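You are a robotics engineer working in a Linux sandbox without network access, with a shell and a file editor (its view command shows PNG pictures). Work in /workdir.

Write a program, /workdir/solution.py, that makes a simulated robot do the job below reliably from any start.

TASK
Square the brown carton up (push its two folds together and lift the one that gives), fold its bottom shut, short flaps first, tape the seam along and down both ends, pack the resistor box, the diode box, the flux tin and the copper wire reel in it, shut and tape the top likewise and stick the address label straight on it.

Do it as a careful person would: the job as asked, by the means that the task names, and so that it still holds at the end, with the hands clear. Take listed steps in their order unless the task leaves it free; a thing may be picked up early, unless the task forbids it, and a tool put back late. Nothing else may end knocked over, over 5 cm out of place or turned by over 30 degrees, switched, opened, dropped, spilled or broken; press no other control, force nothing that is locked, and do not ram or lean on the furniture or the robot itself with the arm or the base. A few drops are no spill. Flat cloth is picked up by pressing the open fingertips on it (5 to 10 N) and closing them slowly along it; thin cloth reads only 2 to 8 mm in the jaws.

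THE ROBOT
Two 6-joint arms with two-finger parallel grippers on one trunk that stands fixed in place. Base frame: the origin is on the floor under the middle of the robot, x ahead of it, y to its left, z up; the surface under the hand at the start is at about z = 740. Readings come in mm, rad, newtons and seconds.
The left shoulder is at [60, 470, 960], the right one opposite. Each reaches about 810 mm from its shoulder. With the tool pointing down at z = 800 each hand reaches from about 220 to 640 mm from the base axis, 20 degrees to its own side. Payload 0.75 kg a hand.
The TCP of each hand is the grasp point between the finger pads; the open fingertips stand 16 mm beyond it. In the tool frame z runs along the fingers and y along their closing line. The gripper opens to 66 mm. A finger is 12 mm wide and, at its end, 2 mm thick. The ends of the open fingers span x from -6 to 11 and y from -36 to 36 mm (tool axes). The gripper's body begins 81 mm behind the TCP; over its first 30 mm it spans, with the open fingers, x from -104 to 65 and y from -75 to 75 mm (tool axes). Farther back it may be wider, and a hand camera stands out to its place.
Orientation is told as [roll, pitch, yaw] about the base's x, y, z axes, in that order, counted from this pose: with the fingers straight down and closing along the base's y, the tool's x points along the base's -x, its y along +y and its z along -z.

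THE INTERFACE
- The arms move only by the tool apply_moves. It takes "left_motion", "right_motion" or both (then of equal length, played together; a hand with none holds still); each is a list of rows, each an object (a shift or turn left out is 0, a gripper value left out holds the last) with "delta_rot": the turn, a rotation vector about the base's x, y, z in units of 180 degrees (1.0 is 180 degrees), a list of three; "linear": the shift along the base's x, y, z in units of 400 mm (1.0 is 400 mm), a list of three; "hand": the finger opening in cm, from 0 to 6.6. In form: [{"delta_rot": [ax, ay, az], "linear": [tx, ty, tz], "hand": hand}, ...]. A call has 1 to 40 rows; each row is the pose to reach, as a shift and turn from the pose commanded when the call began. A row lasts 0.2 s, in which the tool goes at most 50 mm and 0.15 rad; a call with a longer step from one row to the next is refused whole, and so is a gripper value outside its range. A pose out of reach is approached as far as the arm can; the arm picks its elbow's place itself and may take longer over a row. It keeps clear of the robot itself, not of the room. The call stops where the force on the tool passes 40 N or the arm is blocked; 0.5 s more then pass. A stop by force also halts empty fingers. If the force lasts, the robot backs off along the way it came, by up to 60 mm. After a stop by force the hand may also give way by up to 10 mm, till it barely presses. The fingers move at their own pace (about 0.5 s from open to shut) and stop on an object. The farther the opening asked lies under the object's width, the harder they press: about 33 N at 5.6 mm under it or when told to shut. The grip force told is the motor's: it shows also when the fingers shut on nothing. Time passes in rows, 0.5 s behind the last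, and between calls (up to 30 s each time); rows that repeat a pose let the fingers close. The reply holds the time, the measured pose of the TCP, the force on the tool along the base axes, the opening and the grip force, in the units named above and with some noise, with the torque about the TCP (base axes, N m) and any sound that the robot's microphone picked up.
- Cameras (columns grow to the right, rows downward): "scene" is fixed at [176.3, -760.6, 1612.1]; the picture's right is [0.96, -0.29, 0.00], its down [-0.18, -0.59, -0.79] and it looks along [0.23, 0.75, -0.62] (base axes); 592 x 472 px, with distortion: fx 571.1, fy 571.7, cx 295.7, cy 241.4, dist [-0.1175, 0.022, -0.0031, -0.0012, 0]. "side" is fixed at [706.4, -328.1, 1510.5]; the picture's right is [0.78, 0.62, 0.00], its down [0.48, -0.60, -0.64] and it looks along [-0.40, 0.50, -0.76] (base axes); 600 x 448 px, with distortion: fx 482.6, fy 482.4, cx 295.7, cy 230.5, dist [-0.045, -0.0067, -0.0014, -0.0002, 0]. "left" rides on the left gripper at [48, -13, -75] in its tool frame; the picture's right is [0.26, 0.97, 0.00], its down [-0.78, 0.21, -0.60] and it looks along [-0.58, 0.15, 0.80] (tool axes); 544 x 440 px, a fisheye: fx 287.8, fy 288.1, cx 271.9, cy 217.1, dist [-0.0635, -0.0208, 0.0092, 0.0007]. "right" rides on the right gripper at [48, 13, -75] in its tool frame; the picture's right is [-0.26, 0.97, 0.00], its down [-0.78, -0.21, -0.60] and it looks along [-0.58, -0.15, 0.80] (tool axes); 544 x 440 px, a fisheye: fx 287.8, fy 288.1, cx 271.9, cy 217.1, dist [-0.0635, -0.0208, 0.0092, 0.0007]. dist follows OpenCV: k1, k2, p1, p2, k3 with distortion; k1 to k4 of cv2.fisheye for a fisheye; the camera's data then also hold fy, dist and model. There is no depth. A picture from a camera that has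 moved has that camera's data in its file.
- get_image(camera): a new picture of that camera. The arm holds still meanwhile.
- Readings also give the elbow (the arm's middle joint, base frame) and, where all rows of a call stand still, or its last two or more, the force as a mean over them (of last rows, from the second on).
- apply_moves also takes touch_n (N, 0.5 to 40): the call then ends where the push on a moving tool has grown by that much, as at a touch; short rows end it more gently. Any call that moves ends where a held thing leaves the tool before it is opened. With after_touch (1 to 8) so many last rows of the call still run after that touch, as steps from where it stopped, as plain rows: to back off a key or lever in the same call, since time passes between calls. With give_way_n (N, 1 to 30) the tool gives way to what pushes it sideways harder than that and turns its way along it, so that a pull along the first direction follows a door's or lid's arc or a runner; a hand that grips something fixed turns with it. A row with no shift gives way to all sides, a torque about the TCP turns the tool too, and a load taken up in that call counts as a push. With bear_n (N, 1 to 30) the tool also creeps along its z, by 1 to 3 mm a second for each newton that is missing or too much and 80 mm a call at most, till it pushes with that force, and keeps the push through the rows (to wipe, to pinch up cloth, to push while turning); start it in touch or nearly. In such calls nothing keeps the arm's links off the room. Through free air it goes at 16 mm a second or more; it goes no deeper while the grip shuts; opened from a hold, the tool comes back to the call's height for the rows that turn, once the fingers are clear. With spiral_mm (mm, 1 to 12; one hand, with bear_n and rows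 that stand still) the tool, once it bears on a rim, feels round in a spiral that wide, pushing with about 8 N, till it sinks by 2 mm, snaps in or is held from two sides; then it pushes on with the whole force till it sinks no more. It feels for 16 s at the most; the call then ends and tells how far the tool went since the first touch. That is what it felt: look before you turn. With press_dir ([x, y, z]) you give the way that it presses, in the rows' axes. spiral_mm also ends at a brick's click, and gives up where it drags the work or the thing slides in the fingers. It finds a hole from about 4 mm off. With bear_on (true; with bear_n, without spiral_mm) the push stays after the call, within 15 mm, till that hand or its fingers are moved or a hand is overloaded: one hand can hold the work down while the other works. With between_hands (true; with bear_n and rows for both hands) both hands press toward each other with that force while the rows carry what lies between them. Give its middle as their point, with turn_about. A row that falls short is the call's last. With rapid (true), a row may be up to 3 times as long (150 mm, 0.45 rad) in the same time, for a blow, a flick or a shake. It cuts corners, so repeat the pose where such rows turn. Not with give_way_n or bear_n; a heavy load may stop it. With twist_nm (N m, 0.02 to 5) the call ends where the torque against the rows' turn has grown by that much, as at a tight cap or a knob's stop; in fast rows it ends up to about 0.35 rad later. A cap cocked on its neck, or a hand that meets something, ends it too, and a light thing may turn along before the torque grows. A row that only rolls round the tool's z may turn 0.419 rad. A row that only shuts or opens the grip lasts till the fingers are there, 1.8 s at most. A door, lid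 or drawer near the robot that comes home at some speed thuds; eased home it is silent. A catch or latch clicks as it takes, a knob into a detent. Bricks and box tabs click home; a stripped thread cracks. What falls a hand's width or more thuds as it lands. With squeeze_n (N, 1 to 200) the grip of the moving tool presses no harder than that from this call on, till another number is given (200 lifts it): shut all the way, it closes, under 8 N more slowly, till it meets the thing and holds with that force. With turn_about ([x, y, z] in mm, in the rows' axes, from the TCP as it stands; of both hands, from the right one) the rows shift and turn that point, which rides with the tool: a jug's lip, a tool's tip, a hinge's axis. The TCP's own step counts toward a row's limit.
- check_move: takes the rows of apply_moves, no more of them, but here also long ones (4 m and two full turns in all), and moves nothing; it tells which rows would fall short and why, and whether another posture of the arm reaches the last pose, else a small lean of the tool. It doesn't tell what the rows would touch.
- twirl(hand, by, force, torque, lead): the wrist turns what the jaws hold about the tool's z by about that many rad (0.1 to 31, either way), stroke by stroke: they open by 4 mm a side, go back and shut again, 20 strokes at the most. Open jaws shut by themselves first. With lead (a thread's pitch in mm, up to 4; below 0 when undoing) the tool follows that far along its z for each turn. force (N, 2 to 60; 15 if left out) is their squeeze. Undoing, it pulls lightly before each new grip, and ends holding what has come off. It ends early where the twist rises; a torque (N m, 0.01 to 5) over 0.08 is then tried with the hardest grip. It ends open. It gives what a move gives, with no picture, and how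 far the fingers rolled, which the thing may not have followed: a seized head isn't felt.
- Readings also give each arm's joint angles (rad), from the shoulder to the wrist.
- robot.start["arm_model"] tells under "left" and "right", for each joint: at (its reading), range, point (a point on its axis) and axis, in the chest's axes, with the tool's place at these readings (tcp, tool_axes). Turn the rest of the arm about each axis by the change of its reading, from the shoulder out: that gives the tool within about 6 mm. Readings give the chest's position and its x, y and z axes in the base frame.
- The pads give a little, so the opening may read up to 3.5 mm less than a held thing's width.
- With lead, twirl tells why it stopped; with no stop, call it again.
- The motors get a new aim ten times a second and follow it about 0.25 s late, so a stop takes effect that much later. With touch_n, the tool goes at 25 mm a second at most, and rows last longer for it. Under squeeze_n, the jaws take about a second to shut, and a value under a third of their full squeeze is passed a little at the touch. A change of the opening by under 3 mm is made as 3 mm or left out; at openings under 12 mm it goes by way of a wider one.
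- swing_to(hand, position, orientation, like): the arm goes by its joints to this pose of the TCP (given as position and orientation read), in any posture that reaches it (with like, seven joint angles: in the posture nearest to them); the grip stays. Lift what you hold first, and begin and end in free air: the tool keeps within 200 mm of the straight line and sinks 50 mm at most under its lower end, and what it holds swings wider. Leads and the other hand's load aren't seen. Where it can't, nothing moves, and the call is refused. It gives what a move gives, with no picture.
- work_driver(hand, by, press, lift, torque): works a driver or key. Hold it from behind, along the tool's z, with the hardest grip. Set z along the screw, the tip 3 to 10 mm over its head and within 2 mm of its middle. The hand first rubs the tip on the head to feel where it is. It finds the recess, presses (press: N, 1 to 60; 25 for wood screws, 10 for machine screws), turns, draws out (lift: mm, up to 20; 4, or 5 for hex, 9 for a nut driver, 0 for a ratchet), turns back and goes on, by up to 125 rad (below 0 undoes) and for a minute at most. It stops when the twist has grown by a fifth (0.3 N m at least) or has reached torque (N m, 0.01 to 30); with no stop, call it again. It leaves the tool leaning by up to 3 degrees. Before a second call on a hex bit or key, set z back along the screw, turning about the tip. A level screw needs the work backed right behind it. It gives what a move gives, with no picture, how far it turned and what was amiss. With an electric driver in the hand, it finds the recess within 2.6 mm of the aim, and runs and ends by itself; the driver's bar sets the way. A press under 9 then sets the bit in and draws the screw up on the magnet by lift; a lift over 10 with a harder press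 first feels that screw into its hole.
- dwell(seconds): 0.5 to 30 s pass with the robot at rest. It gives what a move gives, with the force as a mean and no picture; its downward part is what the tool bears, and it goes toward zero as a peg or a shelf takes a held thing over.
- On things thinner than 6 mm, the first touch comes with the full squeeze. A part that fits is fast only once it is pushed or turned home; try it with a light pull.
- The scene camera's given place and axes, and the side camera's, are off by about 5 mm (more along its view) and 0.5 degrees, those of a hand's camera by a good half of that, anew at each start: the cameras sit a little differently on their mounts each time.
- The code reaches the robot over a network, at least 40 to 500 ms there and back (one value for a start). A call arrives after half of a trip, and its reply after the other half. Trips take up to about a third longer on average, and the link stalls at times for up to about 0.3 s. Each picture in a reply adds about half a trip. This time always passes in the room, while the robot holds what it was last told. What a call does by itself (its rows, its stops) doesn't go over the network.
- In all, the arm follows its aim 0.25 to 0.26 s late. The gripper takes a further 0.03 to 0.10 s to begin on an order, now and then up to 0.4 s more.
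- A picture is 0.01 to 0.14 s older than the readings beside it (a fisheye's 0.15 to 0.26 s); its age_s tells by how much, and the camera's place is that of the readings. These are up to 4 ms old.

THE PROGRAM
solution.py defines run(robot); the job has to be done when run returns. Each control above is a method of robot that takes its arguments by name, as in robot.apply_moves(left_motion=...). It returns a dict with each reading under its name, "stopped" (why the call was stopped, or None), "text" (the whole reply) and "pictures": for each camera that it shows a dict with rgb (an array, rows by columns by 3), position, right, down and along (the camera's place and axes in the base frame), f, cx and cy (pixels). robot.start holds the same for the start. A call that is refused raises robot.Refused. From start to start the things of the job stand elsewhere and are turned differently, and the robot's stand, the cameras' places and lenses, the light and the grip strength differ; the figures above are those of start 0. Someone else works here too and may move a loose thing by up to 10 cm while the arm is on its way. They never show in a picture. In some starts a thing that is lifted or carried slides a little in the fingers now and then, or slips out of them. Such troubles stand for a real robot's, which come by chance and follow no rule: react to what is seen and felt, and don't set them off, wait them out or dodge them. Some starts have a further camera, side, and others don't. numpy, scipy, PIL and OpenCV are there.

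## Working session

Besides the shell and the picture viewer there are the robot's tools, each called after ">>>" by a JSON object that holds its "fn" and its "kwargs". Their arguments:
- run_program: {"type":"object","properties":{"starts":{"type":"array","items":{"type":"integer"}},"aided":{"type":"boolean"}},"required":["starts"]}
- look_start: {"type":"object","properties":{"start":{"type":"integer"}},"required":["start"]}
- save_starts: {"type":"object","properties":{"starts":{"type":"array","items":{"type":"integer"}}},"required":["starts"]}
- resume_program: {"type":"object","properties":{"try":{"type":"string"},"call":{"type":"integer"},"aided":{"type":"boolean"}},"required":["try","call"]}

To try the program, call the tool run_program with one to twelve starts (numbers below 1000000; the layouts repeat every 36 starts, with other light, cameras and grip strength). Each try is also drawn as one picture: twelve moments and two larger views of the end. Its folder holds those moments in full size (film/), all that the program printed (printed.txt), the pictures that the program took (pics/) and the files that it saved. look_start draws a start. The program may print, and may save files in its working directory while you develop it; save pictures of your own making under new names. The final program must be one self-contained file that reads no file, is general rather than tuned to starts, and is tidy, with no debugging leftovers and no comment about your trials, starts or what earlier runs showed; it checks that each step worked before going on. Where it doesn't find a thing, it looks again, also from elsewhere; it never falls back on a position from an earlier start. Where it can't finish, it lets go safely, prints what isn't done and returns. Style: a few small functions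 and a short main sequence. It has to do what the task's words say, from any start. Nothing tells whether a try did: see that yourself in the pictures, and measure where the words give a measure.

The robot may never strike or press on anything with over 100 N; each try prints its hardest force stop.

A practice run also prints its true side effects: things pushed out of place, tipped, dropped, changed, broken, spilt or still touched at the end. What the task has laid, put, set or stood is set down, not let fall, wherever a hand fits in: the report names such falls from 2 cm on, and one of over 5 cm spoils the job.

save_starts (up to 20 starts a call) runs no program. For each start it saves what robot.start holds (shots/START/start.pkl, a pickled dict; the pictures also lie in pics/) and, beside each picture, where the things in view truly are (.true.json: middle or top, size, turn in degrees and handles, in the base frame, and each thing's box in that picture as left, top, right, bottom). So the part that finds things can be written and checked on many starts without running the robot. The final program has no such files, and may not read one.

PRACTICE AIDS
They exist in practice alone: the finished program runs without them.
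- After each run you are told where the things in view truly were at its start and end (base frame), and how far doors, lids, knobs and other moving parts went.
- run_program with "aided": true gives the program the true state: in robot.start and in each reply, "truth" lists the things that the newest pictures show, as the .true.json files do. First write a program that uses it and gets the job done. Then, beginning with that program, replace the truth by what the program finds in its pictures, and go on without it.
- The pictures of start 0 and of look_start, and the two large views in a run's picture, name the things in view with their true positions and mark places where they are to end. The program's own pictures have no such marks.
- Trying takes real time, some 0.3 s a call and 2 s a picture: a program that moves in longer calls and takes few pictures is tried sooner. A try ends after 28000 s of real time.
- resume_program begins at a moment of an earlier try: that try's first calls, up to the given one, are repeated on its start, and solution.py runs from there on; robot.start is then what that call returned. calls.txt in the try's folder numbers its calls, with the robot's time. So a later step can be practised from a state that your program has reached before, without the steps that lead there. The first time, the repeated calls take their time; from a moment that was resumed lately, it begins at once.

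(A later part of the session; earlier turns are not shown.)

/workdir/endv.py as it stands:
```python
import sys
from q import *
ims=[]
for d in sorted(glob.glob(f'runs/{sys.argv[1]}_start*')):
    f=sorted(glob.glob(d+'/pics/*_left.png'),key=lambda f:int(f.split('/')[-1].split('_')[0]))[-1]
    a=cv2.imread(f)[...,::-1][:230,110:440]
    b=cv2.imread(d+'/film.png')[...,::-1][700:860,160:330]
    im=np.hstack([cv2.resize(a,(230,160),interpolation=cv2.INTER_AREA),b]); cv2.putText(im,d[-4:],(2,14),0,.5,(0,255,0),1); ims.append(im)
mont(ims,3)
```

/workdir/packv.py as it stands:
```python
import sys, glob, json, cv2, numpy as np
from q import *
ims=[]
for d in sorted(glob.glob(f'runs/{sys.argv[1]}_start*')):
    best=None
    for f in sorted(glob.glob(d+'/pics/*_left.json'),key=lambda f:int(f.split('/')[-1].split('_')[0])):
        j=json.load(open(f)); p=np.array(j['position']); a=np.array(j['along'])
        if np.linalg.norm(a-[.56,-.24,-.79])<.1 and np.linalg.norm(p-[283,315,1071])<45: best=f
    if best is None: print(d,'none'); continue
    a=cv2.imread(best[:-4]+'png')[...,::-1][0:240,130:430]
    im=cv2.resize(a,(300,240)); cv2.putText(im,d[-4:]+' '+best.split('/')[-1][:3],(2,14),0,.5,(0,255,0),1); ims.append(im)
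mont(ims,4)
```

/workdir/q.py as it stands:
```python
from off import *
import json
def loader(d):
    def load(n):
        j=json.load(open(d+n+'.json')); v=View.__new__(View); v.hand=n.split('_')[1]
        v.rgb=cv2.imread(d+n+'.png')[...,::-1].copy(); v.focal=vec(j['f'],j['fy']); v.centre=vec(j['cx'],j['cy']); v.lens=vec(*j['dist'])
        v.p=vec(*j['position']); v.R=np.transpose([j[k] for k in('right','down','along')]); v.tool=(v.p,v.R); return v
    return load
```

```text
truly, at the start (base frame, mm): resistor box middle [296.0, 14.0, 755.0], turned 74.0 degrees; brown carton inside top [395.0, 345.0, 818.0], turned -90.0 degrees; diode box middle [450.0, 29.0, 754.0], turned 63.0 degrees; flux tin middle [406.0, -80.0, 753.0], turned -90.0 degrees; copper wire reel middle [320.0, -96.0, 756.0], turned -90.0 degrees; address label middle [545.0, -25.0, 815.0], turned -90.0 degrees; brown carton front bottom flap middle [351.0, 345.0, 742.0], turned to 0.0 degrees (shut 90.0, open 0.0); brown carton left bottom flap middle [355.0, 380.0, 748.0], turned to 0.0 degrees (shut 90.0, open 0.0); brown carton back bottom flap middle [351.0, 195.0, 751.0], turned to 0.0 degrees (shut 90.0, open 0.0); brown carton left wall middle [440.0, 380.0, 748.0], turned to 2.0 degrees (shut 90.0, open 0.0); brown carton back wall middle [440.0, 195.0, 751.0], turned to 178.0 degrees (shut 90.0, open 0.0); wiring chart middle [687.0, -390.0, 894.0], turned -90.0 degrees; brown carton left top flap middle [525.0, 380.0, 748.0], turned to 0.0 degrees (shut 90.0, open 0.0); brown carton front top flap middle [529.0, 345.0, 742.0], turned to 0.0 degrees (shut 90.0, open 0.0); brown carton back top flap middle [529.0, 195.0, 751.0], turned to 0.0 degrees (shut 90.0, open 0.0);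 red tape gun middle [444.0, 550.0, 769.0], turned 0.0 degrees
truly, at the end (base frame, mm): brown carton middle [417.0, 127.0, 792.0], turned -145.0 degrees; resistor box middle [364.0, 145.0, 762.0], turned -55.0 degrees; brown carton inside top [373.0, 190.0, 748.0], turned -145.0 degrees; flux tin middle [316.0, 205.0, 760.0], turned 3.0 degrees; copper wire reel middle [362.0, 234.0, 762.0], turned 138.0 degrees; address label middle [390.0, 166.0, 845.0], turned -55.0 degrees; green banana plug middle [298.0, -225.0, 746.0], turned 90.0 degrees; red banana plug middle [360.0, -227.0, 746.0], turned 90.0 degrees; black banana plug middle [329.0, -192.0, 746.0], turned 90.0 degrees; brown carton back top flap middle [345.0, 218.0, 843.0], turned to 90.2 degrees (shut 90.0, open 0.0); blue banana plug middle [391.0, -189.0, 746.0], turned 90.0 degrees; yellow banana plug middle [422.0, -223.0, 746.0], turned 90.0 degrees; brown carton left top flap middle [432.0, 230.0, 835.0], turned to 96.6 degrees (shut 90.0, open 0.0); brown carton back wall middle [324.0, 250.0, 792.0], turned to 92.6 degrees (shut 90.0, open 0.0); red tape gun middle [439.0, 546.0, 769.0], turned 1.0 degrees; brown carton front top flap middle [395.0, 159.0, 843.0], turned to 90.5 degrees (shut 90.0, open 0.0)
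truly, parts that move: brown carton front bottom flap turns from 90 (shut) to 0 (open) degrees: 0 at the start, -1.5 to 90.5 on the way, 90 at the end; brown carton left bottom flap turns from 90 (shut) to 0 (open) degrees: 0 at the start, 0 to 164.8 on the way, 89.7 at the end; brown carton back bottom flap turns from 90 (shut) to 0 (open) degrees: 0 at the start, -7 to 90.5 on the way, 90 at the end; brown carton left wall turns from 90 (shut) to 0 (open) degrees: 2 at the start, 2 to 135 on the way, 87.4 at the end; brown carton back wall turns from 90 (shut) to 0 (open) degrees: 178 at the start, 45 to 178 on the way, 92.6 at the end; brown carton left top flap turns from 90 (shut) to 0 (open) degrees: 0 at the start, -5.6 to 161.8 on the way, 96.6 at the end; brown carton front top flap turns from 90 (shut) to 0 (open) degrees: 0 at the start, -86.9 to 90.5 on the way, 90.5 at the end; brown carton back top flap turns from 90 (shut) to 0 (open) degrees: 0 at the start, -95.8 to 90.6 on the way, 90.2 at the end
pack the goods: it is not in the fingers

start 4154: the program ran to its end; ended at 1651 s after 826 calls; force stops 0; side effects: none; picture: runs/149_start4154/film.png
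truly, at the start (base frame, mm): resistor box middle [314.0, 34.0, 755.0], turned -155.0 degrees; brown carton inside top [334.0, 362.0, 818.0], turned -82.0 degrees; diode box middle [443.0, 73.0, 754.0], turned -96.0 degrees; flux tin middle [428.0, -26.0, 753.0], turned 62.0 degrees; copper wire reel middle [306.0, -54.0, 756.0], turned 167.0 degrees; address label middle [555.0, 65.0, 815.0], turned -79.0 degrees; brown carton left wall middle [373.0, 403.0, 748.0], turned to 2.0 degrees (shut 90.0, open 0.0); brown carton left bottom flap middle [289.0, 391.0, 748.0], turned to 0.0 degrees (shut 90.0, open 0.0); brown carton front bottom flap middle [290.0, 355.0, 742.0], turned to 0.0 degrees (shut 90.0, open 0.0); brown carton left top flap middle [457.0, 415.0, 748.0], turned to 0.0 degrees (shut 90.0, open 0.0); brown carton front top flap middle [466.0, 380.0, 742.0], turned to 0.0 degrees (shut 90.0, open 0.0); wiring chart middle [687.0, -340.0, 894.0], turned -90.0 degrees; red tape gun middle [424.0, 594.0, 769.0], turned -4.0 degrees; brown carton back wall middle [399.0, 219.0, 751.0], turned to 178.0 degrees (shut 90.0, open 0.0); brown carton back bottom flap middle [311.0, 207.0, 751.0], turned to 0.0 degrees (shut 90.0, open 0.0); brown carton back top flap middle [487.0, 232.0, 751.0], turned to 0.0 degrees (shut 90.0, open 0.0)
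truly, at the end (base frame, mm): brown carton middle [433.0, 123.0, 792.0], turned -147.0 degrees; resistor box middle [383.0, 143.0, 761.0], turned -56.0 degrees; brown carton inside top [391.0, 187.0, 748.0], turned -147.0 degrees; diode box middle [428.0, 170.0, 760.0], turned -55.0 degrees; flux tin middle [329.0, 200.0, 760.0], turned 169.0 degrees; copper wire reel middle [380.0, 230.0, 762.0], turned 24.0 degrees; address label middle [407.0, 158.0, 845.0], turned -55.0 degrees; green banana plug middle [298.0, -175.0, 746.0], turned 90.0 degrees; red banana plug middle [360.0, -177.0, 746.0], turned 90.0 degrees; brown carton back top flap middle [364.0, 216.0, 843.0], turned to 90.2 degrees (shut 90.0, open 0.0); black banana plug middle [329.0, -142.0, 746.0], turned 90.0 degrees; yellow banana plug middle [422.0, -173.0, 746.0], turned 90.0 degrees; brown carton left top flap middle [451.0, 225.0, 835.0], turned to 96.1 degrees (shut 90.0, open 0.0); blue banana plug middle [391.0, -139.0, 746.0], turned 90.0 degrees; brown carton back wall middle [343.0, 248.0, 792.0], turned to 92.6 degrees (shut 90.0, open 0.0); red tape gun middle [425.0, 592.0, 769.0], turned -5.0 degrees
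truly, parts that move: brown carton left wall turns from 90 (shut) to 0 (open) degrees: 2 at the start, 2 to 135 on the way, 87.4 at the end; brown carton left bottom flap turns from 90 (shut) to 0 (open) degrees: 0 at the start, 0 to 162.7 on the way, 89.7 at the end; brown carton front bottom flap turns from 90 (shut) to 0 (open) degrees: 0 at the start, 0 to 90.5 on the way, 90 at the end; brown carton left top flap turns from 90 (shut) to 0 (open) degrees: 0 at the start, -4.4 to 162.1 on the way, 96.1 at the end; brown carton front top flap turns from 90 (shut) to 0 (open) degrees: 0 at the start, -94.4 to 90.5 on the way, 90.5 at the end; brown carton back wall turns from 90 (shut) to 0 (open) degrees: 178 at the start, 45 to 178 on the way, 92.6 at the end; brown carton back bottom flap turns from 90 (shut) to 0 (open) degrees: 0 at the start, -6.4 to 90.5 on the way, 90 at the end; brown carton back top flap turns from 90 (shut) to 0 (open) degrees: 0 at the start, -96.3 to 90.5 on the way, 90.2 at the end

start 4155: the program ran to its end; ended at 1789 s after 819 calls; force stops 0; side effects: none; picture: runs/149_start4155/film.png
truly, at the start (base frame, mm): resistor box middle [300.0, -3.0, 755.0], turned 63.0 degrees; brown carton inside top [414.0, 323.0, 818.0], turned -98.0 degrees; diode box middle [398.0, -7.0, 754.0], turned -88.0 degrees; flux tin middle [393.0, -95.0, 753.0], turned 74.0 degrees; copper wire reel middle [286.0, -109.0, 756.0], turned -88.0 degrees; address label middle [504.0, -41.0, 815.0], turned -86.0 degrees; brown carton right bottom flap middle [347.0, 146.0, 744.0], turned to -0.0 degrees (shut 90.0, open 0.0); brown carton back bottom flap middle [349.0, 181.0, 751.0], turned to 0.0 degrees (shut 90.0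, open 0.0); brown carton right wall middle [431.0, 133.0, 744.0], turned to 2.0 degrees (shut 90.0, open 0.0); black banana plug middle [279.0, -192.0, 746.0], turned 90.0 degrees; brown carton back wall middle [437.0, 168.0, 751.0], turned to 178.0 degrees (shut 90.0, open 0.0); blue banana plug middle [341.0, -189.0, 746.0], turned 90.0 degrees; label feeder middle [530.0, -39.0, 777.0], turned -86.0 degrees; brown carton left bottom flap middle [380.0, 364.0, 748.0], turned to 0.0 degrees (shut 90.0, open 0.0); brown carton left wall middle [464.0, 351.0, 748.0], turned to 2.0 degrees (shut 90.0, open 0.0); red banana plug middle [310.0, -227.0, 746.0], turned 90.0 degrees
truly, at the end (base frame, mm): brown carton middle [429.0, 125.0, 792.0], turned -148.0 degrees; resistor box middle [381.0, 148.0, 761.0], turned 123.0 degrees; brown carton inside top [389.0, 190.0, 748.0], turned -148.0 degrees; diode box middle [432.0, 173.0, 760.0], turned -56.0 degrees; flux tin middle [326.0, 202.0, 760.0], turned -116.0 degrees; copper wire reel middle [379.0, 234.0, 762.0], turned 142.0 degrees; address label middle [404.0, 163.0, 845.0], turned -57.0 degrees; red banana plug middle [310.0, -227.0, 746.0], turned 90.0 degrees; green banana plug middle [248.0, -225.0, 746.0], turned 90.0 degrees; black banana plug middle [279.0, -192.0, 746.0], turned 90.0 degrees; yellow banana plug middle [372.0, -223.0, 746.0], turned 90.0 degrees; blue banana plug middle [341.0, -189.0, 746.0], turned 90.0 degrees; brown carton back top flap middle [363.0, 220.0, 843.0], turned to 90.1 degrees (shut 90.0, open 0.0); brown carton back wall middle [342.0, 252.0, 792.0], turned to 92.5 degrees (shut 90.0, open 0.0); brown carton left top flap middle [449.0, 227.0, 835.0], turned to 95.6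 degrees (shut 90.0, open 0.0); red tape gun middle [441.0, 539.0, 769.0], turned 1.0 degrees
truly, parts that move: brown carton right bottom flap turns from 90 (shut) to 0 (open) degrees: -0 at the start, -0 to 162.9 on the way, 89.7 at the end; brown carton back bottom flap turns from 90 (shut) to 0 (open) degrees: 0 at the start, -7.7 to 90.6 on the way, 90 at the end; brown carton right wall turns from 90 (shut) to 0 (open) degrees: 2 at the start, 2 to 135 on the way, 87.5 at the end; brown carton back wall turns from 90 (shut) to 0 (open) degrees: 178 at the start, 45 to 178 on the way, 92.5 at the end; brown carton left bottom flap turns from 90 (shut) to 0 (open) degrees: 0 at the start, 0 to 163.8 on the way, 89.7 at the end; brown carton left wall turns from 90 (shut) to 0 (open) degrees: 2 at the start, 2 to 135 on the way, 87.5 at the end; brown carton back top flap turns from 90 (shut) to 0 (open) degrees: 0 at the start, -97.6 to 90.5 on the way, 90.1 at the end; brown carton front bottom flap turns from 90 (shut) to 0 (open) degrees: 0 at the start, -1.5 to 90.5 on the way, 90 at the end

start 4156: the program ran to its end; ended at 1817 s after 915 calls; force stops 3, the hardest at 44 N; side effects: none; picture: runs/149_start4156/film.png
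truly, at the start (base frame, mm): resistor box middle [337.0, 94.0, 755.0], turned -112.0 degrees; brown carton inside top [427.0, 410.0, 818.0], turned -100.0 degrees; diode box middle [450.0, 80.0, 754.0], turned 122.0 degrees; flux tin middle [446.0, -62.0, 753.0], turned 159.0 degrees; copper wire reel middle [327.0, -61.0, 756.0], turned -68.0 degrees; address label middle [561.0, -16.0, 815.0], turned -116.0 degrees; brown carton left bottom flap middle [393.0, 451.0, 748.0], turned to 0.0 degrees (shut 90.0, open 0.0); brown carton front bottom flap middle [383.0, 417.0, 742.0], turned to 0.0 degrees (shut 90.0, open 0.0); brown carton back bottom flap middle [357.0, 270.0, 751.0], turned to 0.0 degrees (shut 90.0, open 0.0); brown carton left wall middle [477.0, 436.0, 748.0], turned to 2.0 degrees (shut 90.0, open 0.0); brown carton right bottom flap middle [355.0, 235.0, 744.0], turned to -0.0 degrees (shut 90.0, open 0.0); brown carton back wall middle [445.0, 254.0, 751.0], turned to 178.0 degrees (shut 90.0, open 0.0); red tape gun middle [445.0, 603.0, 769.0], turned -1.0 degrees; brown carton right wall middle [438.0, 219.0, 744.0], turned to 2.0 degrees (shut 90.0, open 0.0); brown carton left top flap middle [561.0, 422.0, 748.0], turned to 0.0 degrees (shut 90.0, open 0.0); brown carton front top flap middle [558.0, 386.0, 742.0], turned to 0.0 degrees (shut 90.0, open 0.0)
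truly, at the end (base frame, mm): brown carton middle [424.0, 123.0, 792.0], turned -146.0 degrees; resistor box middle [370.0, 141.0, 762.0], turned -53.0 degrees; brown carton inside top [380.0, 186.0, 748.0], turned -146.0 degrees; diode box middle [421.0, 169.0, 760.0], turned 127.0 degrees; flux tin middle [323.0, 200.0, 760.0], turned -22.0 degrees; copper wire reel middle [366.0, 230.0, 762.0], turned 46.0 degrees; address label middle [399.0, 157.0, 845.0], turned -54.0 degrees; green banana plug middle [298.0, -175.0, 746.0], turned 90.0 degrees; red banana plug middle [360.0, -177.0, 746.0], turned 90.0 degrees; brown carton back top flap middle [353.0, 214.0, 843.0], turned to 90.2 degrees (shut 90.0, open 0.0); black banana plug middle [329.0, -142.0, 746.0], turned 90.0 degrees; yellow banana plug middle [422.0, -173.0, 746.0], turned 90.0 degrees; blue banana plug middle [391.0, -139.0, 746.0], turned 90.0 degrees; brown carton left top flap middle [439.0, 225.0, 834.0], turned to 98.0 degrees (shut 90.0, open 0.0); brown carton back wall middle [331.0, 246.0, 792.0], turned to 92.5 degrees (shut 90.0, open 0.0); brown carton left wall middle [470.0, 248.0, 792.0], turned to 87.5 degrees (shut 90.0, open 0.0)
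truly, parts that move: brown carton left bottom flap turns from 90 (shut) to 0 (open) degrees: 0 at the start, 0 to 162.8 on the way, 89.7 at the end; brown carton front bottom flap turns from 90 (shut) to 0 (open) degrees: 0 at the start, -1.5 to 90.5 on the way, 90 at the end; brown carton back bottom flap turns from 90 (shut) to 0 (open) degrees: 0 at the start, -7.7 to 90.6 on the way, 90 at the end; brown carton left wall turns from 90 (shut) to 0 (open) degrees: 2 at the start, 2 to 135 on the way, 87.5 at the end; brown carton right bottom flap turns from 90 (shut) to 0 (open) degrees: -0 at the start, -0 to 164.7 on the way, 89.7 at the end; brown carton back wall turns from 90 (shut) to 0 (open) degrees: 178 at the start, 45 to 178 on the way, 92.5 at the end; brown carton right wall turns from 90 (shut) to 0 (open) degrees: 2 at the start, 2 to 135 on the way, 87.5 at the end; brown carton left top flap turns from 90 (shut) to 0 (open) degrees: 0 at the start, -6.2 to 163.3 on the way, 98 at the end
pack the goods: stopped in row 3 (left hand): the force on the tool passed its limit at 44 N (the readings are from after the stop); the commanded pose is now the measured one
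pack the goods: stopped in row 3 (left hand): the force on the tool passed its limit at 42 N (the readings are from after the stop); the commanded pose is now the measured one
pack the goods: stopped in row 3 (left hand): the force on the tool passed its limit at 42 N (the readings are from after the stop); the commanded pose is now the measured one

start 4157: the program ran to its end; ended at 1937 s after 829 calls; force stops 0; side effects: none; picture: runs/149_start4157/film.png
truly, at the start (base frame, mm): resistor box middle [407.0, 38.0, 755.0], turned -97.0 degrees; brown carton inside top [458.0, 343.0, 818.0], turned -87.0 degrees; diode box middle [493.0, 31.0, 754.0], turned 30.0 degrees; flux tin middle [467.0, -61.0, 753.0], turned -115.0 degrees; copper wire reel middle [352.0, -98.0, 756.0], turned -175.0 degrees; address label middle [610.0, -43.0, 815.0], turned -72.0 degrees; brown carton left bottom flap middle [417.0, 376.0, 748.0], turned to 0.0 degrees (shut 90.0, open 0.0); brown carton front bottom flap middle [414.0, 341.0, 742.0], turned to 0.0 degrees (shut 90.0, open 0.0); brown carton left wall middle [501.0, 380.0, 748.0], turned to 2.0 degrees (shut 90.0, open 0.0); red tape gun middle [485.0, 555.0, 769.0], turned 0.0 degrees; brown carton back bottom flap middle [421.0, 191.0, 751.0], turned to 0.0 degrees (shut 90.0, open 0.0); brown carton left top flap middle [586.0, 383.0, 748.0], turned to 0.0 degrees (shut 90.0, open 0.0); brown carton front top flap middle [592.0, 349.0, 742.0], turned to 0.0 degrees (shut 90.0, open 0.0); brown carton back wall middle [510.0, 195.0, 751.0], turned to 178.0 degrees (shut 90.0, open 0.0); wiring chart middle [737.0, -390.0, 894.0], turned -90.0 degrees; brown carton right wall middle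 [511.0, 159.0, 744.0], turned to 2.0 degrees (shut 90.0, open 0.0)
truly, at the end (base frame, mm): brown carton middle [421.0, 126.0, 792.0], turned -146.0 degrees; resistor box middle [372.0, 146.0, 761.0], turned -55.0 degrees; brown carton inside top [379.0, 190.0, 748.0], turned -146.0 degrees; diode box middle [418.0, 170.0, 760.0], turned 123.0 degrees; flux tin middle [320.0, 199.0, 760.0], turned 43.0 degrees; copper wire reel middle [369.0, 234.0, 762.0], turned 25.0 degrees; address label middle [394.0, 162.0, 845.0], turned -55.0 degrees; green banana plug middle [348.0, -225.0, 746.0], turned 90.0 degrees; black banana plug middle [379.0, -192.0, 746.0], turned 90.0 degrees; red banana plug middle [410.0, -227.0, 746.0], turned 90.0 degrees; brown carton back top flap middle [352.0, 218.0, 843.0], turned to 90.2 degrees (shut 90.0, open 0.0); blue banana plug middle [441.0, -189.0, 746.0], turned 90.0 degrees; brown carton left top flap middle [438.0, 228.0, 834.0], turned to 97.2 degrees (shut 90.0, open 0.0); brown carton back wall middle [330.0, 250.0, 792.0], turned to 92.6 degrees (shut 90.0, open 0.0); yellow banana plug middle [472.0, -223.0, 746.0], turned 90.0 degrees; brown carton left wall middle [469.0, 251.0, 792.0], turned to 87.4 degrees (shut 90.0, open 0.0)
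truly, parts that move: brown carton left bottom flap turns from 90 (shut) to 0 (open) degrees: 0 at the start, 0 to 165 on the way, 89.7 at the end; brown carton front bottom flap turns from 90 (shut) to 0 (open) degrees: 0 at the start, -1.5 to 90.5 on the way, 90 at the end; brown carton left wall turns from 90 (shut) to 0 (open) degrees: 2 at the start, 2 to 135 on the way, 87.4 at the end; brown carton back bottom flap turns from 90 (shut) to 0 (open) degrees: 0 at the start, -6.4 to 90.6 on the way, 90 at the end; brown carton left top flap turns from 90 (shut) to 0 (open) degrees: 0 at the start, -5.5 to 164.5 on the way, 97.2 at the end; brown carton front top flap turns from 90 (shut) to 0 (open) degrees: 0 at the start, -96.1 to 90.5 on the way, 90.5 at the end; brown carton back wall turns from 90 (shut) to 0 (open) degrees: 178 at the start, 45 to 178 on the way, 92.6 at the end; brown carton right wall turns from 90 (shut) to 0 (open) degrees: 2 at the start, 2 to 135 on the way, 87.4 at the end
move the resistor box out of the way: stopped in row 5 (left hand): the held thing left the tool; the commanded pose is now the measured one

start 4158: the program ran to its end; ended at 1555 s after 810 calls; force stops 0; side effects: none; picture: runs/149_start4158/film.png
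truly, at the start (base frame, mm): resistor box middle [325.0, 7.0, 755.0], turned -104.0 degrees; brown carton inside top [364.0, 343.0, 818.0], turned -98.0 degrees; diode box middle [444.0, 6.0, 754.0], turned 0.0 degrees; flux tin middle [417.0, -90.0, 753.0], turned -132.0 degrees; copper wire reel middle [336.0, -118.0, 756.0], turned -172.0 degrees; address label middle [542.0, -64.0, 815.0], turned -73.0 degrees; brown carton front bottom flap middle [320.0, 349.0, 742.0], turned to 0.0 degrees (shut 90.0, open 0.0); brown carton left bottom flap middle [329.0, 384.0, 748.0], turned to 0.0 degrees (shut 90.0, open 0.0); brown carton right bottom flap middle [298.0, 166.0, 744.0], turned to -0.0 degrees (shut 90.0, open 0.0); brown carton left wall middle [413.0, 372.0, 748.0], turned to 2.0 degrees (shut 90.0, open 0.0); brown carton back bottom flap middle [299.0, 201.0, 751.0], turned to 0.0 degrees (shut 90.0, open 0.0); brown carton right wall middle [382.0, 153.0, 744.0], turned to 2.0 degrees (shut 90.0, open 0.0); brown carton back wall middle [387.0, 188.0, 751.0], turned to 178.0 degrees (shut 90.0, open 0.0); brown carton left top flap middle [497.0, 360.0, 748.0], turned to 0.0 degrees (shut 90.0, open 0.0); black banana plug middle [329.0, -191.0, 746.0], turned 90.0 degrees; brown carton front top flap middle [496.0, 325.0, 742.0], turned to 0.0 degrees (shut 90.0, open 0.0)
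truly, at the end (base frame, mm): brown carton middle [412.0, 120.0, 792.0], turned -147.0 degrees; resistor box middle [360.0, 139.0, 762.0], turned -55.0 degrees; brown carton inside top [370.0, 185.0, 748.0], turned -147.0 degrees; diode box middle [415.0, 168.0, 760.0], turned -56.0 degrees; flux tin middle [314.0, 201.0, 760.0], turned 27.0 degrees; copper wire reel middle [360.0, 231.0, 762.0], turned 60.0 degrees; address label middle [385.0, 157.0, 845.0], turned -56.0 degrees; green banana plug middle [298.0, -224.0, 746.0], turned 90.0 degrees; red banana plug middle [360.0, -226.0, 746.0], turned 90.0 degrees; black banana plug middle [329.0, -191.0, 746.0], turned 90.0 degrees; brown carton back top flap middle [344.0, 213.0, 843.0], turned to 90.2 degrees (shut 90.0, open 0.0); blue banana plug middle [391.0, -188.0, 746.0], turned 90.0 degrees; yellow banana plug middle [422.0, -222.0, 746.0], turned 90.0 degrees; brown carton left top flap middle [430.0, 222.0, 835.0], turned to 96.4 degrees (shut 90.0, open 0.0); brown carton back wall middle [323.0, 245.0, 792.0], turned to 92.5 degrees (shut 90.0, open 0.0); brown carton left wall middle [461.0, 244.0, 792.0], turned to 87.5 degrees (shut 90.0, open 0.0)
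truly, parts that move: brown carton front bottom flap turns from 90 (shut) to 0 (open) degrees: 0 at the start, -2.5 to 90.5 on the way, 90 at the end; brown carton left bottom flap turns from 90 (shut) to 0 (open) degrees: 0 at the start, 0 to 164.8 on the way, 89.7 at the end; brown carton right bottom flap turns from 90 (shut) to 0 (open) degrees: -0 at the start, -0 to 169 on the way, 89.7 at the end; brown carton left wall turns from 90 (shut) to 0 (open) degrees: 2 at the start, 2 to 135 on the way, 87.5 at the end; brown carton back bottom flap turns from 90 (shut) to 0 (open) degrees: 0 at the start, -6.1 to 90.6 on the way, 90 at the end; brown carton right wall turns from 90 (shut) to 0 (open) degrees: 2 at the start, 2 to 135 on the way, 87.5 at the end; brown carton back wall turns from 90 (shut) to 0 (open) degrees: 178 at the start, 45 to 178 on the way, 92.5 at the end; brown carton left top flap turns from 90 (shut) to 0 (open) degrees: 0 at the start, -6.4 to 164.4 on the way, 96.4 at the end
pack the goods: a finger comes down on it

start 4159: the program ran to its end; ended at 1624 s after 837 calls; force stops 0; side effects: none; picture: runs/149_start4159/film.png
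truly, at the start (base frame, mm): resistor box middle [322.0, 27.0, 755.0], turned -10.0 degrees; brown carton inside top [393.0, 340.0, 818.0], turned -87.0 degrees; diode box middle [448.0, 18.0, 754.0], turned -138.0 degrees; flux tin middle [478.0, -74.0, 753.0], turned -55.0 degrees; copper wire reel middle [348.0, -57.0, 756.0], turned 129.0 degrees; address label middle [589.0, -52.0, 815.0], turned -71.0 degrees; brown carton left bottom flap middle [351.0, 374.0, 748.0], turned to 0.0 degrees (shut 90.0, open 0.0); brown carton front bottom flap middle [349.0, 338.0, 742.0], turned to 0.0 degrees (shut 90.0, open 0.0); brown carton left wall middle [436.0, 377.0, 748.0], turned to 2.0 degrees (shut 90.0, open 0.0); red tape gun middle [428.0, 538.0, 769.0], turned -1.0 degrees; brown carton left top flap middle [521.0, 381.0, 748.0], turned to 0.0 degrees (shut 90.0, open 0.0); brown carton back bottom flap middle [356.0, 189.0, 751.0], turned to 0.0 degrees (shut 90.0, open 0.0); brown carton front top flap middle [527.0, 346.0, 742.0], turned to 0.0 degrees (shut 90.0, open 0.0); brown carton back wall middle [445.0, 193.0, 751.0], turned to 178.0 degrees (shut 90.0, open 0.0); brown carton right bottom flap middle [361.0, 154.0, 744.0], turned to -0.0 degrees (shut 90.0, open 0.0); brown carton right wall middle [446.0, 157.0, 744.0], turned to 2.0 degrees (shut 90.0, open 0.0)
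truly, at the end (base frame, mm): brown carton middle [416.0, 118.0, 792.0], turned -147.0 degrees; resistor box middle [363.0, 138.0, 762.0], turned -54.0 degrees; brown carton inside top [375.0, 182.0, 748.0], turned -147.0 degrees; diode box middle [422.0, 165.0, 761.0], turned -57.0 degrees; flux tin middle [309.0, 188.0, 760.0], turned 69.0 degrees; copper wire reel middle [364.0, 225.0, 762.0], turned -118.0 degrees; address label middle [390.0, 151.0, 845.0], turned -59.0 degrees; green banana plug middle [298.0, -225.0, 746.0], turned 90.0 degrees; red banana plug middle [360.0, -227.0, 746.0], turned 90.0 degrees; black banana plug middle [329.0, -192.0, 746.0], turned 90.0 degrees; blue banana plug middle [391.0, -189.0, 746.0], turned 90.0 degrees; brown carton back top flap middle [349.0, 211.0, 843.0], turned to 90.3 degrees (shut 90.0, open 0.0); yellow banana plug middle [422.0, -223.0, 746.0], turned 90.0 degrees; brown carton left top flap middle [435.0, 219.0, 835.0], turned to 96.3 degrees (shut 90.0, open 0.0); brown carton back wall middle [328.0, 243.0, 792.0], turned to 92.5 degrees (shut 90.0, open 0.0); red tape gun middle [434.0, 536.0, 769.0], turned -1.0 degrees
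truly, parts that move: brown carton left bottom flap turns from 90 (shut) to 0 (open) degrees: 0 at the start, 0 to 170.2 on the way, 89.7 at the end; brown carton front bottom flap turns from 90 (shut) to 0 (open) degrees: 0 at the start, -1.5 to 90.6 on the way, 90 at the end; brown carton left wall turns from 90 (shut) to 0 (open) degrees: 2 at the start, 2 to 135 on the way, 87.5 at the end; brown carton left top flap turns from 90 (shut) to 0 (open) degrees: 0 at the start, -8.4 to 166.6 on the way, 96.3 at the end; brown carton back bottom flap turns from 90 (shut) to 0 (open) degrees: 0 at the start, -7.1 to 90.6 on the way, 90 at the end; brown carton front top flap turns from 90 (shut) to 0 (open) degrees: 0 at the start, -96.2 to 90.5 on the way, 90.5 at the end; brown carton back wall turns from 90 (shut) to 0 (open) degrees: 178 at the start, 45 to 178 on the way, 92.5 at the end; brown carton right bottom flap turns from 90 (shut) to 0 (open) degrees: -0 at the start, -0 to 167.6 on the way, 89.7 at the end

start 4160: the program ran to its end; ended at 1589 s after 775 calls; force stops 0; side effects: none; picture: runs/149_start4160/film.png
truly, at the start (base frame, mm): resistor box middle [341.0, 6.0, 755.0], turned -85.0 degrees; brown carton inside top [356.0, 352.0, 818.0], turned -91.0 degrees; diode box middle [430.0, -1.0, 754.0], turned 12.0 degrees; flux tin middle [426.0, -81.0, 753.0], turned 2.0 degrees; copper wire reel middle [338.0, -101.0, 756.0], turned 170.0 degrees; address label middle [549.0, 13.0, 815.0], turned -102.0 degrees; brown carton right bottom flap middle [313.0, 168.0, 744.0], turned to -0.0 degrees (shut 90.0, open 0.0); brown carton back bottom flap middle [310.0, 203.0, 751.0], turned to 0.0 degrees (shut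 90.0, open 0.0); brown carton right wall middle [398.0, 166.0, 744.0], turned to 2.0 degrees (shut 90.0, open 0.0); black banana plug middle [329.0, -191.0, 746.0], turned 90.0 degrees; brown carton back wall middle [399.0, 201.0, 751.0], turned to 178.0 degrees (shut 90.0, open 0.0); blue banana plug middle [391.0, -188.0, 746.0], turned 90.0 degrees; brown carton left bottom flap middle [317.0, 388.0, 748.0], turned to 0.0 degrees (shut 90.0, open 0.0); green banana plug middle [298.0, -224.0, 746.0], turned 90.0 degrees; brown carton left wall middle [402.0, 386.0, 748.0], turned to 2.0 degrees (shut 90.0, open 0.0); brown carton front bottom flap middle [312.0, 353.0, 742.0], turned to 0.0 degrees (shut 90.0, open 0.0)
truly, at the end (base frame, mm): brown carton middle [435.0, 122.0, 792.0], turned -145.0 degrees; resistor box middle [385.0, 142.0, 761.0], turned 125.0 degrees; brown carton inside top [391.0, 185.0, 748.0], turned -145.0 degrees; diode box middle [437.0, 167.0, 760.0], turned -55.0 degrees; flux tin middle [330.0, 197.0, 760.0], turned -152.0 degrees; copper wire reel middle [378.0, 233.0, 762.0], turned 26.0 degrees; address label middle [406.0, 159.0, 845.0], turned -54.0 degrees; green banana plug middle [298.0, -224.0, 746.0], turned 90.0 degrees; red banana plug middle [360.0, -226.0, 746.0], turned 90.0 degrees; black banana plug middle [329.0, -191.0, 746.0], turned 90.0 degrees; blue banana plug middle [391.0, -188.0, 746.0], turned 90.0 degrees; yellow banana plug middle [422.0, -222.0, 746.0], turned 90.0 degrees; brown carton back top flap middle [364.0, 213.0, 843.0], turned to 90.2 degrees (shut 90.0, open 0.0); brown carton left top flap middle [450.0, 224.0, 836.0], turned to 94.0 degrees (shut 90.0, open 0.0); brown carton back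 wall middle [343.0, 245.0, 792.0], turned to 92.6 degrees (shut 90.0, open 0.0); red tape gun middle [439.0, 544.0, 769.0], turned 0.0 degrees
truly, parts that move: brown carton right bottom flap turns from 90 (shut) to 0 (open) degrees: -0 at the start, -0 to 161 on the way, 89.7 at the end; brown carton back bottom flap turns from 90 (shut) to 0 (open) degrees: 0 at the start, -5.1 to 90.5 on the way, 90 at the end; brown carton right wall turns from 90 (shut) to 0 (open) degrees: 2 at the start, 2 to 135 on the way, 87.4 at the end; brown carton back wall turns from 90 (shut) to 0 (open) degrees: 178 at the start, 45 to 178 on the way, 92.6 at the end; brown carton left bottom flap turns from 90 (shut) to 0 (open) degrees: 0 at the start, 0 to 159.9 on the way, 89.7 at the end; brown carton left wall turns from 90 (shut) to 0 (open) degrees: 2 at the start, 2 to 135 on the way, 87.4 at the end; brown carton front bottom flap turns from 90 (shut) to 0 (open) degrees: 0 at the start, -1.5 to 90.4 on the way, 90 at the end; brown carton right top flap turns from 90 (shut) to 0 (open) degrees: -0 at the start, -0 to 162.3 on the way, 97.4 at the end

start 4161: the program ran to its end; ended at 1801 s after 860 calls; force stops 0; side effects: none; picture: runs/149_start4161/film.png
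truly, at the start (base frame, mm): resistor box middle [304.0, 42.0, 755.0], turned -77.0 degrees; brown carton inside top [454.0, 350.0, 818.0], turned -116.0 degrees; diode box middle [466.0, -55.0, 754.0], turned 100.0 degrees; flux tin middle [580.0, 101.0, 753.0], turned 154.0 degrees; copper wire reel middle [313.0, -117.0, 756.0], turned 109.0 degrees; address label middle [560.0, -24.0, 815.0], turned -110.0 degrees; brown carton left bottom flap middle [433.0, 399.0, 748.0], turned to 0.0 degrees (shut 90.0, open 0.0); red tape gun middle [458.0, 541.0, 769.0], turned 0.0 degrees; brown carton front bottom flap middle [414.0, 369.0, 742.0], turned to 0.0 degrees (shut 90.0, open 0.0); brown carton left wall middle [510.0, 362.0, 748.0], turned to 2.0 degrees (shut 90.0, open 0.0); brown carton left top flap middle [586.0, 326.0, 748.0], turned to 0.0 degrees (shut 90.0, open 0.0); brown carton back bottom flap middle [350.0, 234.0, 751.0], turned to 0.0 degrees (shut 90.0, open 0.0); brown carton front top flap middle [575.0, 293.0, 742.0], turned to 0.0 degrees (shut 90.0, open 0.0); wiring chart middle [688.0, -390.0, 894.0], turned -90.0 degrees; brown carton back wall middle [430.0, 196.0, 751.0], turned to 178.0 degrees (shut 90.0, open 0.0); brown carton right bottom flap middle [338.0, 200.0, 744.0], turned to -0.0 degrees (shut 90.0, open 0.0)
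truly, at the end (base frame, mm): brown carton middle [419.0, 122.0, 792.0], turned -146.0 degrees; resistor box middle [370.0, 143.0, 761.0], turned -54.0 degrees; brown carton inside top [376.0, 185.0, 748.0], turned -146.0 degrees; diode box middle [415.0, 167.0, 760.0], turned -54.0 degrees; flux tin middle [324.0, 193.0, 760.0], turned -29.0 degrees; copper wire reel middle [366.0, 225.0, 762.0], turned -34.0 degrees; address label middle [392.0, 155.0, 845.0], turned -56.0 degrees; green banana plug middle [298.0, -224.0, 746.0], turned 90.0 degrees; red banana plug middle [360.0, -226.0, 746.0], turned 90.0 degrees; black banana plug middle [329.0, -191.0, 746.0], turned 90.0 degrees; blue banana plug middle [392.0, -202.0, 746.0], turned 88.0 degrees; brown carton back top flap middle [349.0, 214.0, 843.0], turned to 90.2 degrees (shut 90.0, open 0.0); yellow banana plug middle [422.0, -222.0, 746.0], turned 90.0 degrees; brown carton left top flap middle [435.0, 224.0, 835.0], turned to 96.1 degrees (shut 90.0, open 0.0); brown carton back wall middle [327.0, 245.0, 792.0], turned to 92.6 degrees (shut 90.0, open 0.0); red tape gun middle [457.0, 538.0, 769.0], turned 0.0 degrees
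truly, parts that move: brown carton left bottom flap turns from 90 (shut) to 0 (open) degrees: 0 at the start, 0 to 168.3 on the way, 89.7 at the end; brown carton front bottom flap turns from 90 (shut) to 0 (open) degrees: 0 at the start, -2.9 to 90.5 on the way, 90 at the end; brown carton left wall turns from 90 (shut) to 0 (open) degrees: 2 at the start, 2 to 135 on the way, 87.4 at the end; brown carton left top flap turns from 90 (shut) to 0 (open) degrees: 0 at the start, -8.1 to 164.6 on the way, 96.1 at the end; brown carton back bottom flap turns from 90 (shut) to 0 (open) degrees: 0 at the start, -8.3 to 90.7 on the way, 90 at the end; brown carton front top flap turns from 90 (shut) to 0 (open) degrees: 0 at the start, -98.3 to 90.5 on the way, 90.5 at the end; brown carton back wall turns from 90 (shut) to 0 (open) degrees: 178 at the start, 45 to 178 on the way, 92.6 at the end; brown carton right bottom flap turns from 90 (shut) to 0 (open) degrees: -0 at the start, -0 to 170.2 on the way, 89.7 at the end
```

```bash
cd /workdir && python3 endv.py 149 && cp v/a.png v/e.png && python3 packv.py 149 && python3 - <<'E'
import cv2,numpy as np
a=cv2.imread('/workdir/v/e.png'); b=cv2.imread('/workdir/v/a.png')
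a=np.hstack([a[:,0:230],a[:,400:630],a[:,800:1030]]); b=cv2.resize(b,(800,480),interpolation=cv2.INTER_AREA); a=cv2.resize(a,(518,480),interpolation=cv2.INTER_AREA)
cv2.imwrite('/workdir/v/b.png',np.hstack([a,b]))
E
grep -n "stop\|force" runs/149_start4156/calls.txt | head; sed -n 1160,1345p solution.py
```

```text
# ---------------------------------------------------------------- the goods

def grasp(good, heading, tilt):
    """The pose that takes a good from above, across its width, toward its far end."""
    length, width, height = good.shape['size']
    ahead = turn(Z, heading) @ ((length - width) / 3 + 5, 0, height / 2 - 14)
    return at(good.p + ahead, aim(heading, tilt))


def behind(pose):
    """Where the hand looks at what it is to take with this pose."""
    return pose[0] - 110 * pose[1][:, 2] + 10 * Z, pose[1]


def fixtures(g):
    """The label, with the space under it, and its feeder."""
    return [block_of(g.label.shifted(x, 0, -38, size=size)) for x, size in ((0, (114, 76, 76)), (26, (120, 118, 76)))]


def obstacles(g, name):
    return [block_of(g.known[other]) for other in g.known if other != name] + fixtures(g) + g.blocks


def best_grasp(hand, good, blocks):
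    """The clearance and the heading and tilt of the grasp that has the most room."""
    length, width, _ = good.shape['size']

    def room(heading, tilt):
        pose = grasp(good, heading, tilt)
        reach = min(leeway(inverse(hand, near)) for near in (pose, raised(pose, 110), behind(pose)))
        balls = np.vstack([hand_balls(pose, min(OPEN, width + 18)), hand_balls(behind(pose)) + (0, 0, 0, -10)])
        return min(clearance(balls, blocks), 12, 400 * reach - 24)

    headings = good.yaw + np.arange(0, 360, 180 if length > width else 15)
    ways = [(room(*way), *way) for way in itertools.product(headings, (12, 20, 28, 36))]
    return max(ways, key=lambda way: way[0] - abs(way[2] - 20) / 8)


def slide(arm, start, end, force):
    """Press the fingertips on a thing and slide it over the table."""
    way = end[0] - start[0]
    arm.rig.travel({arm.hand: raised(start, 105)}, 20)
    arm.go(raised(start, 20), mm=18, exact=True)
    up = arm.land(start, -force * Z)
    arm.go(raised(end, up), push=force * (0.4 * way / max(norm(way), 20) - Z), mm=8, rad=0.04, hold=1)
    arm.shift(z=100, push=(0, 0, 0))


def best_press(good, away, blocks):
    """The hand and the pose that have the most room to press on a good's top, which is to slide away."""
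    top = good.point(0, 0, good.shape['size'][2] / 2 - 2)

    def rated(hand, heading, tilt, off):
        pose = at(top + off * away, aim(-heading * SIDE[hand], tilt))
        reach = min(leeway(inverse(hand, near)) for near in (pose, raised(pose, 105)))
        return min(clearance(hand_balls(pose, 20), blocks), 10, 400 * reach - 24) - tilt / 8 - off / 4, hand, pose

    ways = itertools.product(HANDS, range(0, 91, 15), (14, 24, 34, 44), (0, 6, 12))
    return max(itertools.starmap(rated, ways), key=lambda way: way[0])[1:]


def draw_out(g, name):
    """Slide a good away from the label and its feeder if the open fingers would brush those."""
    for _ in range(3):
        good, label = g.known[name], g.label
        if max(best_grasp(hand, good, fixtures(g))[0] for hand in HANDS) >= 4:
            return
        x, y, _ = label.local(good.p)
        away = turn(Z, label.yaw - np.sign(y) * np.interp(x, (-55, -25), (0, 45))) @ -X
        hand, (p, R) = best_press(good, away, obstacles(g, name))
        slide(g.arms[hand], (p, R), (p + 35 * away, R), 6)
        g.survey = None
        if norm(find_good(g, name).p - good.p) > 10:
            return


def straddle(arm, pose):
    """Lower the open fingers round a good. If one comes down on something, try a little to either side."""
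    aside = 0
    for _ in range(3):
        goal = pose[0] + aside * pose[1][:, 1], pose[1]
        arm.go(raised(goal, 35), exact=True)
        arm.go(goal, mm=12)
        if arm.error()[2] > -9:
            return arm.rig.settle(arm.hand)
        aside = -aside or np.copysign(6, -arm.error()[:3] @ pose[1][:, 1])
    raise Setback('a finger comes down on it')


def pick(g, arm, name):
    """Lift a good, after a last look from just above it."""
    least = min(0, best_grasp(arm.hand, g.known[name], obstacles(g, name))[0]) - 4
    for _ in range(3):
        before = g.known[name]
        room, heading, tilt = best_grasp(arm.hand, before, obstacles(g, name))
        require(room > least, 'it has been moved to where this hand cannot take it')
        g.travel({arm.hand: behind(grasp(before, heading, tilt))}, OPEN)
        good = find_good(g, name, arm)
        swung = (good.yaw - before.yaw + 90) % 180 - 90
        if norm(good.p - before.p) < 15 and abs(swung) < 12:
            break
    else:
        raise Setback('it does not stay in its place')
    pose, width = grasp(good, heading + swung, tilt), good.shape['size'][1]
    g.survey = None
    arm.go(raised(pose, 80), width=min(OPEN, width + 18))
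    straddle(arm, pose)
    arm.grip(0)
    require(abs(arm.width() - width) < 6, 'it is not in the fingers')
    g.taken = arm, pose
    arm.go(raised(pose, 110))


def set_down(arm, pose, above):
    arm.travel(raised(pose, above), mm=25)
    arm.go(raised(pose, 45), exact=True)
    arm.go(raised(pose, 1), mm=8, hold=1)
    arm.rig.taken = None
    arm.grip(min(OPEN, arm.width() + 11), hold=3)
    arm.go(raised(pose, 40), mm=10)
    arm.go(raised(pose, above))


def put_good_back(g):
    if g.taken:
        (arm, pose), g.taken = g.taken, None
        if arm.width() > 20:
            arm.rise(950)
            set_down(arm, pose, 110)


def flat_spot(g):
    """Where the flat carton is opened: as far left as the tape gun leaves room for a finger."""
    return Place((368, min(g.gun.p[1] - 280, 288), 745), 0)


def in_the_way(g, points):
    """Whether any point lies under the flat carton, the finger at its right fold or the standing carton."""
    x, y = (points - flat_spot(g).point(0, -185, 0))[:, :2].T
    corner = 46 + 0.3 * abs(points[:, 0] - 342)
    return np.any(((y > -12) | (abs(x) < 22) & (y > -62) | (points[:, 1] > corner)) & (x < 185))


def is_awkward(g, name):
    """Whether a good is in the way, or hard to take for the left hand, which is to pack it."""
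    good = g.known[name]
    return in_the_way(g, outline(good, 0)) or best_grasp(LEFT, good, fixtures(g))[0] < 0


def parking_spot(g, hands, good, toward, others):
    """A hand and the free spot nearest to a point where it can put a good and the left hand can take it."""
    spots = [Place(g.corner + (x, y, good.p[2]), yaw, **good.shape) for x in range(32, 360, 7)
             for y in range(32, 330, 7) for yaw in (-90, -60, -120, -30, 0, 30)]
    packing = g.carton.shape['closed']
    for spot in sorted(spots, key=lambda spot: norm(spot.p[:2] - toward) + abs(spot.yaw + 80) / 8):
        rim = np.vstack([outline(spot, 5), spot.p])
        balls = np.c_[rim, np.zeros(len(rim))]
        if ((rim > g.corner).all() and (packing or not in_the_way(g, rim)) and clearance(balls, others) > 3
                and clearance(balls, g.blocks) > 20
                and best_grasp(LEFT, spot, others if packing else fixtures(g))[0] > 5):
            for hand in hands:
                if best_grasp(hand, spot, others)[0] > 0:
                    return hand, spot
    return None, None


@step('move the {} out of the way')
def park(g, name, toward=None):
    """Returns False if there is no room for the good as yet."""
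    find_goods(g)
    draw_out(g, name)
    good, others = g.known[name], obstacles(g, name)
    room = {hand: min(best_grasp(hand, good, others)[0], 4) for hand in HANDS}
    hands = [hand for hand in HANDS if room[hand] > max(room.values()) - 2]
    hand, spot = parking_spot(g, hands, good, toward or (good.p[0], -150), others)
    if spot and (norm(spot.p - good.p) > 8 or is_awkward(g, name)):
        pick(g, g.arms[hand], name)
        set_down(g.arms[hand], grasp(spot, *best_grasp(hand, spot, others)[1:]), 110)
        require(norm(find_good(g, name).p - spot.p) < 15, 'it is not where it was put')
    return bool(spot)


@step('find the things')
def find_things(g):
    g.gun_home = find_gun(g)
```

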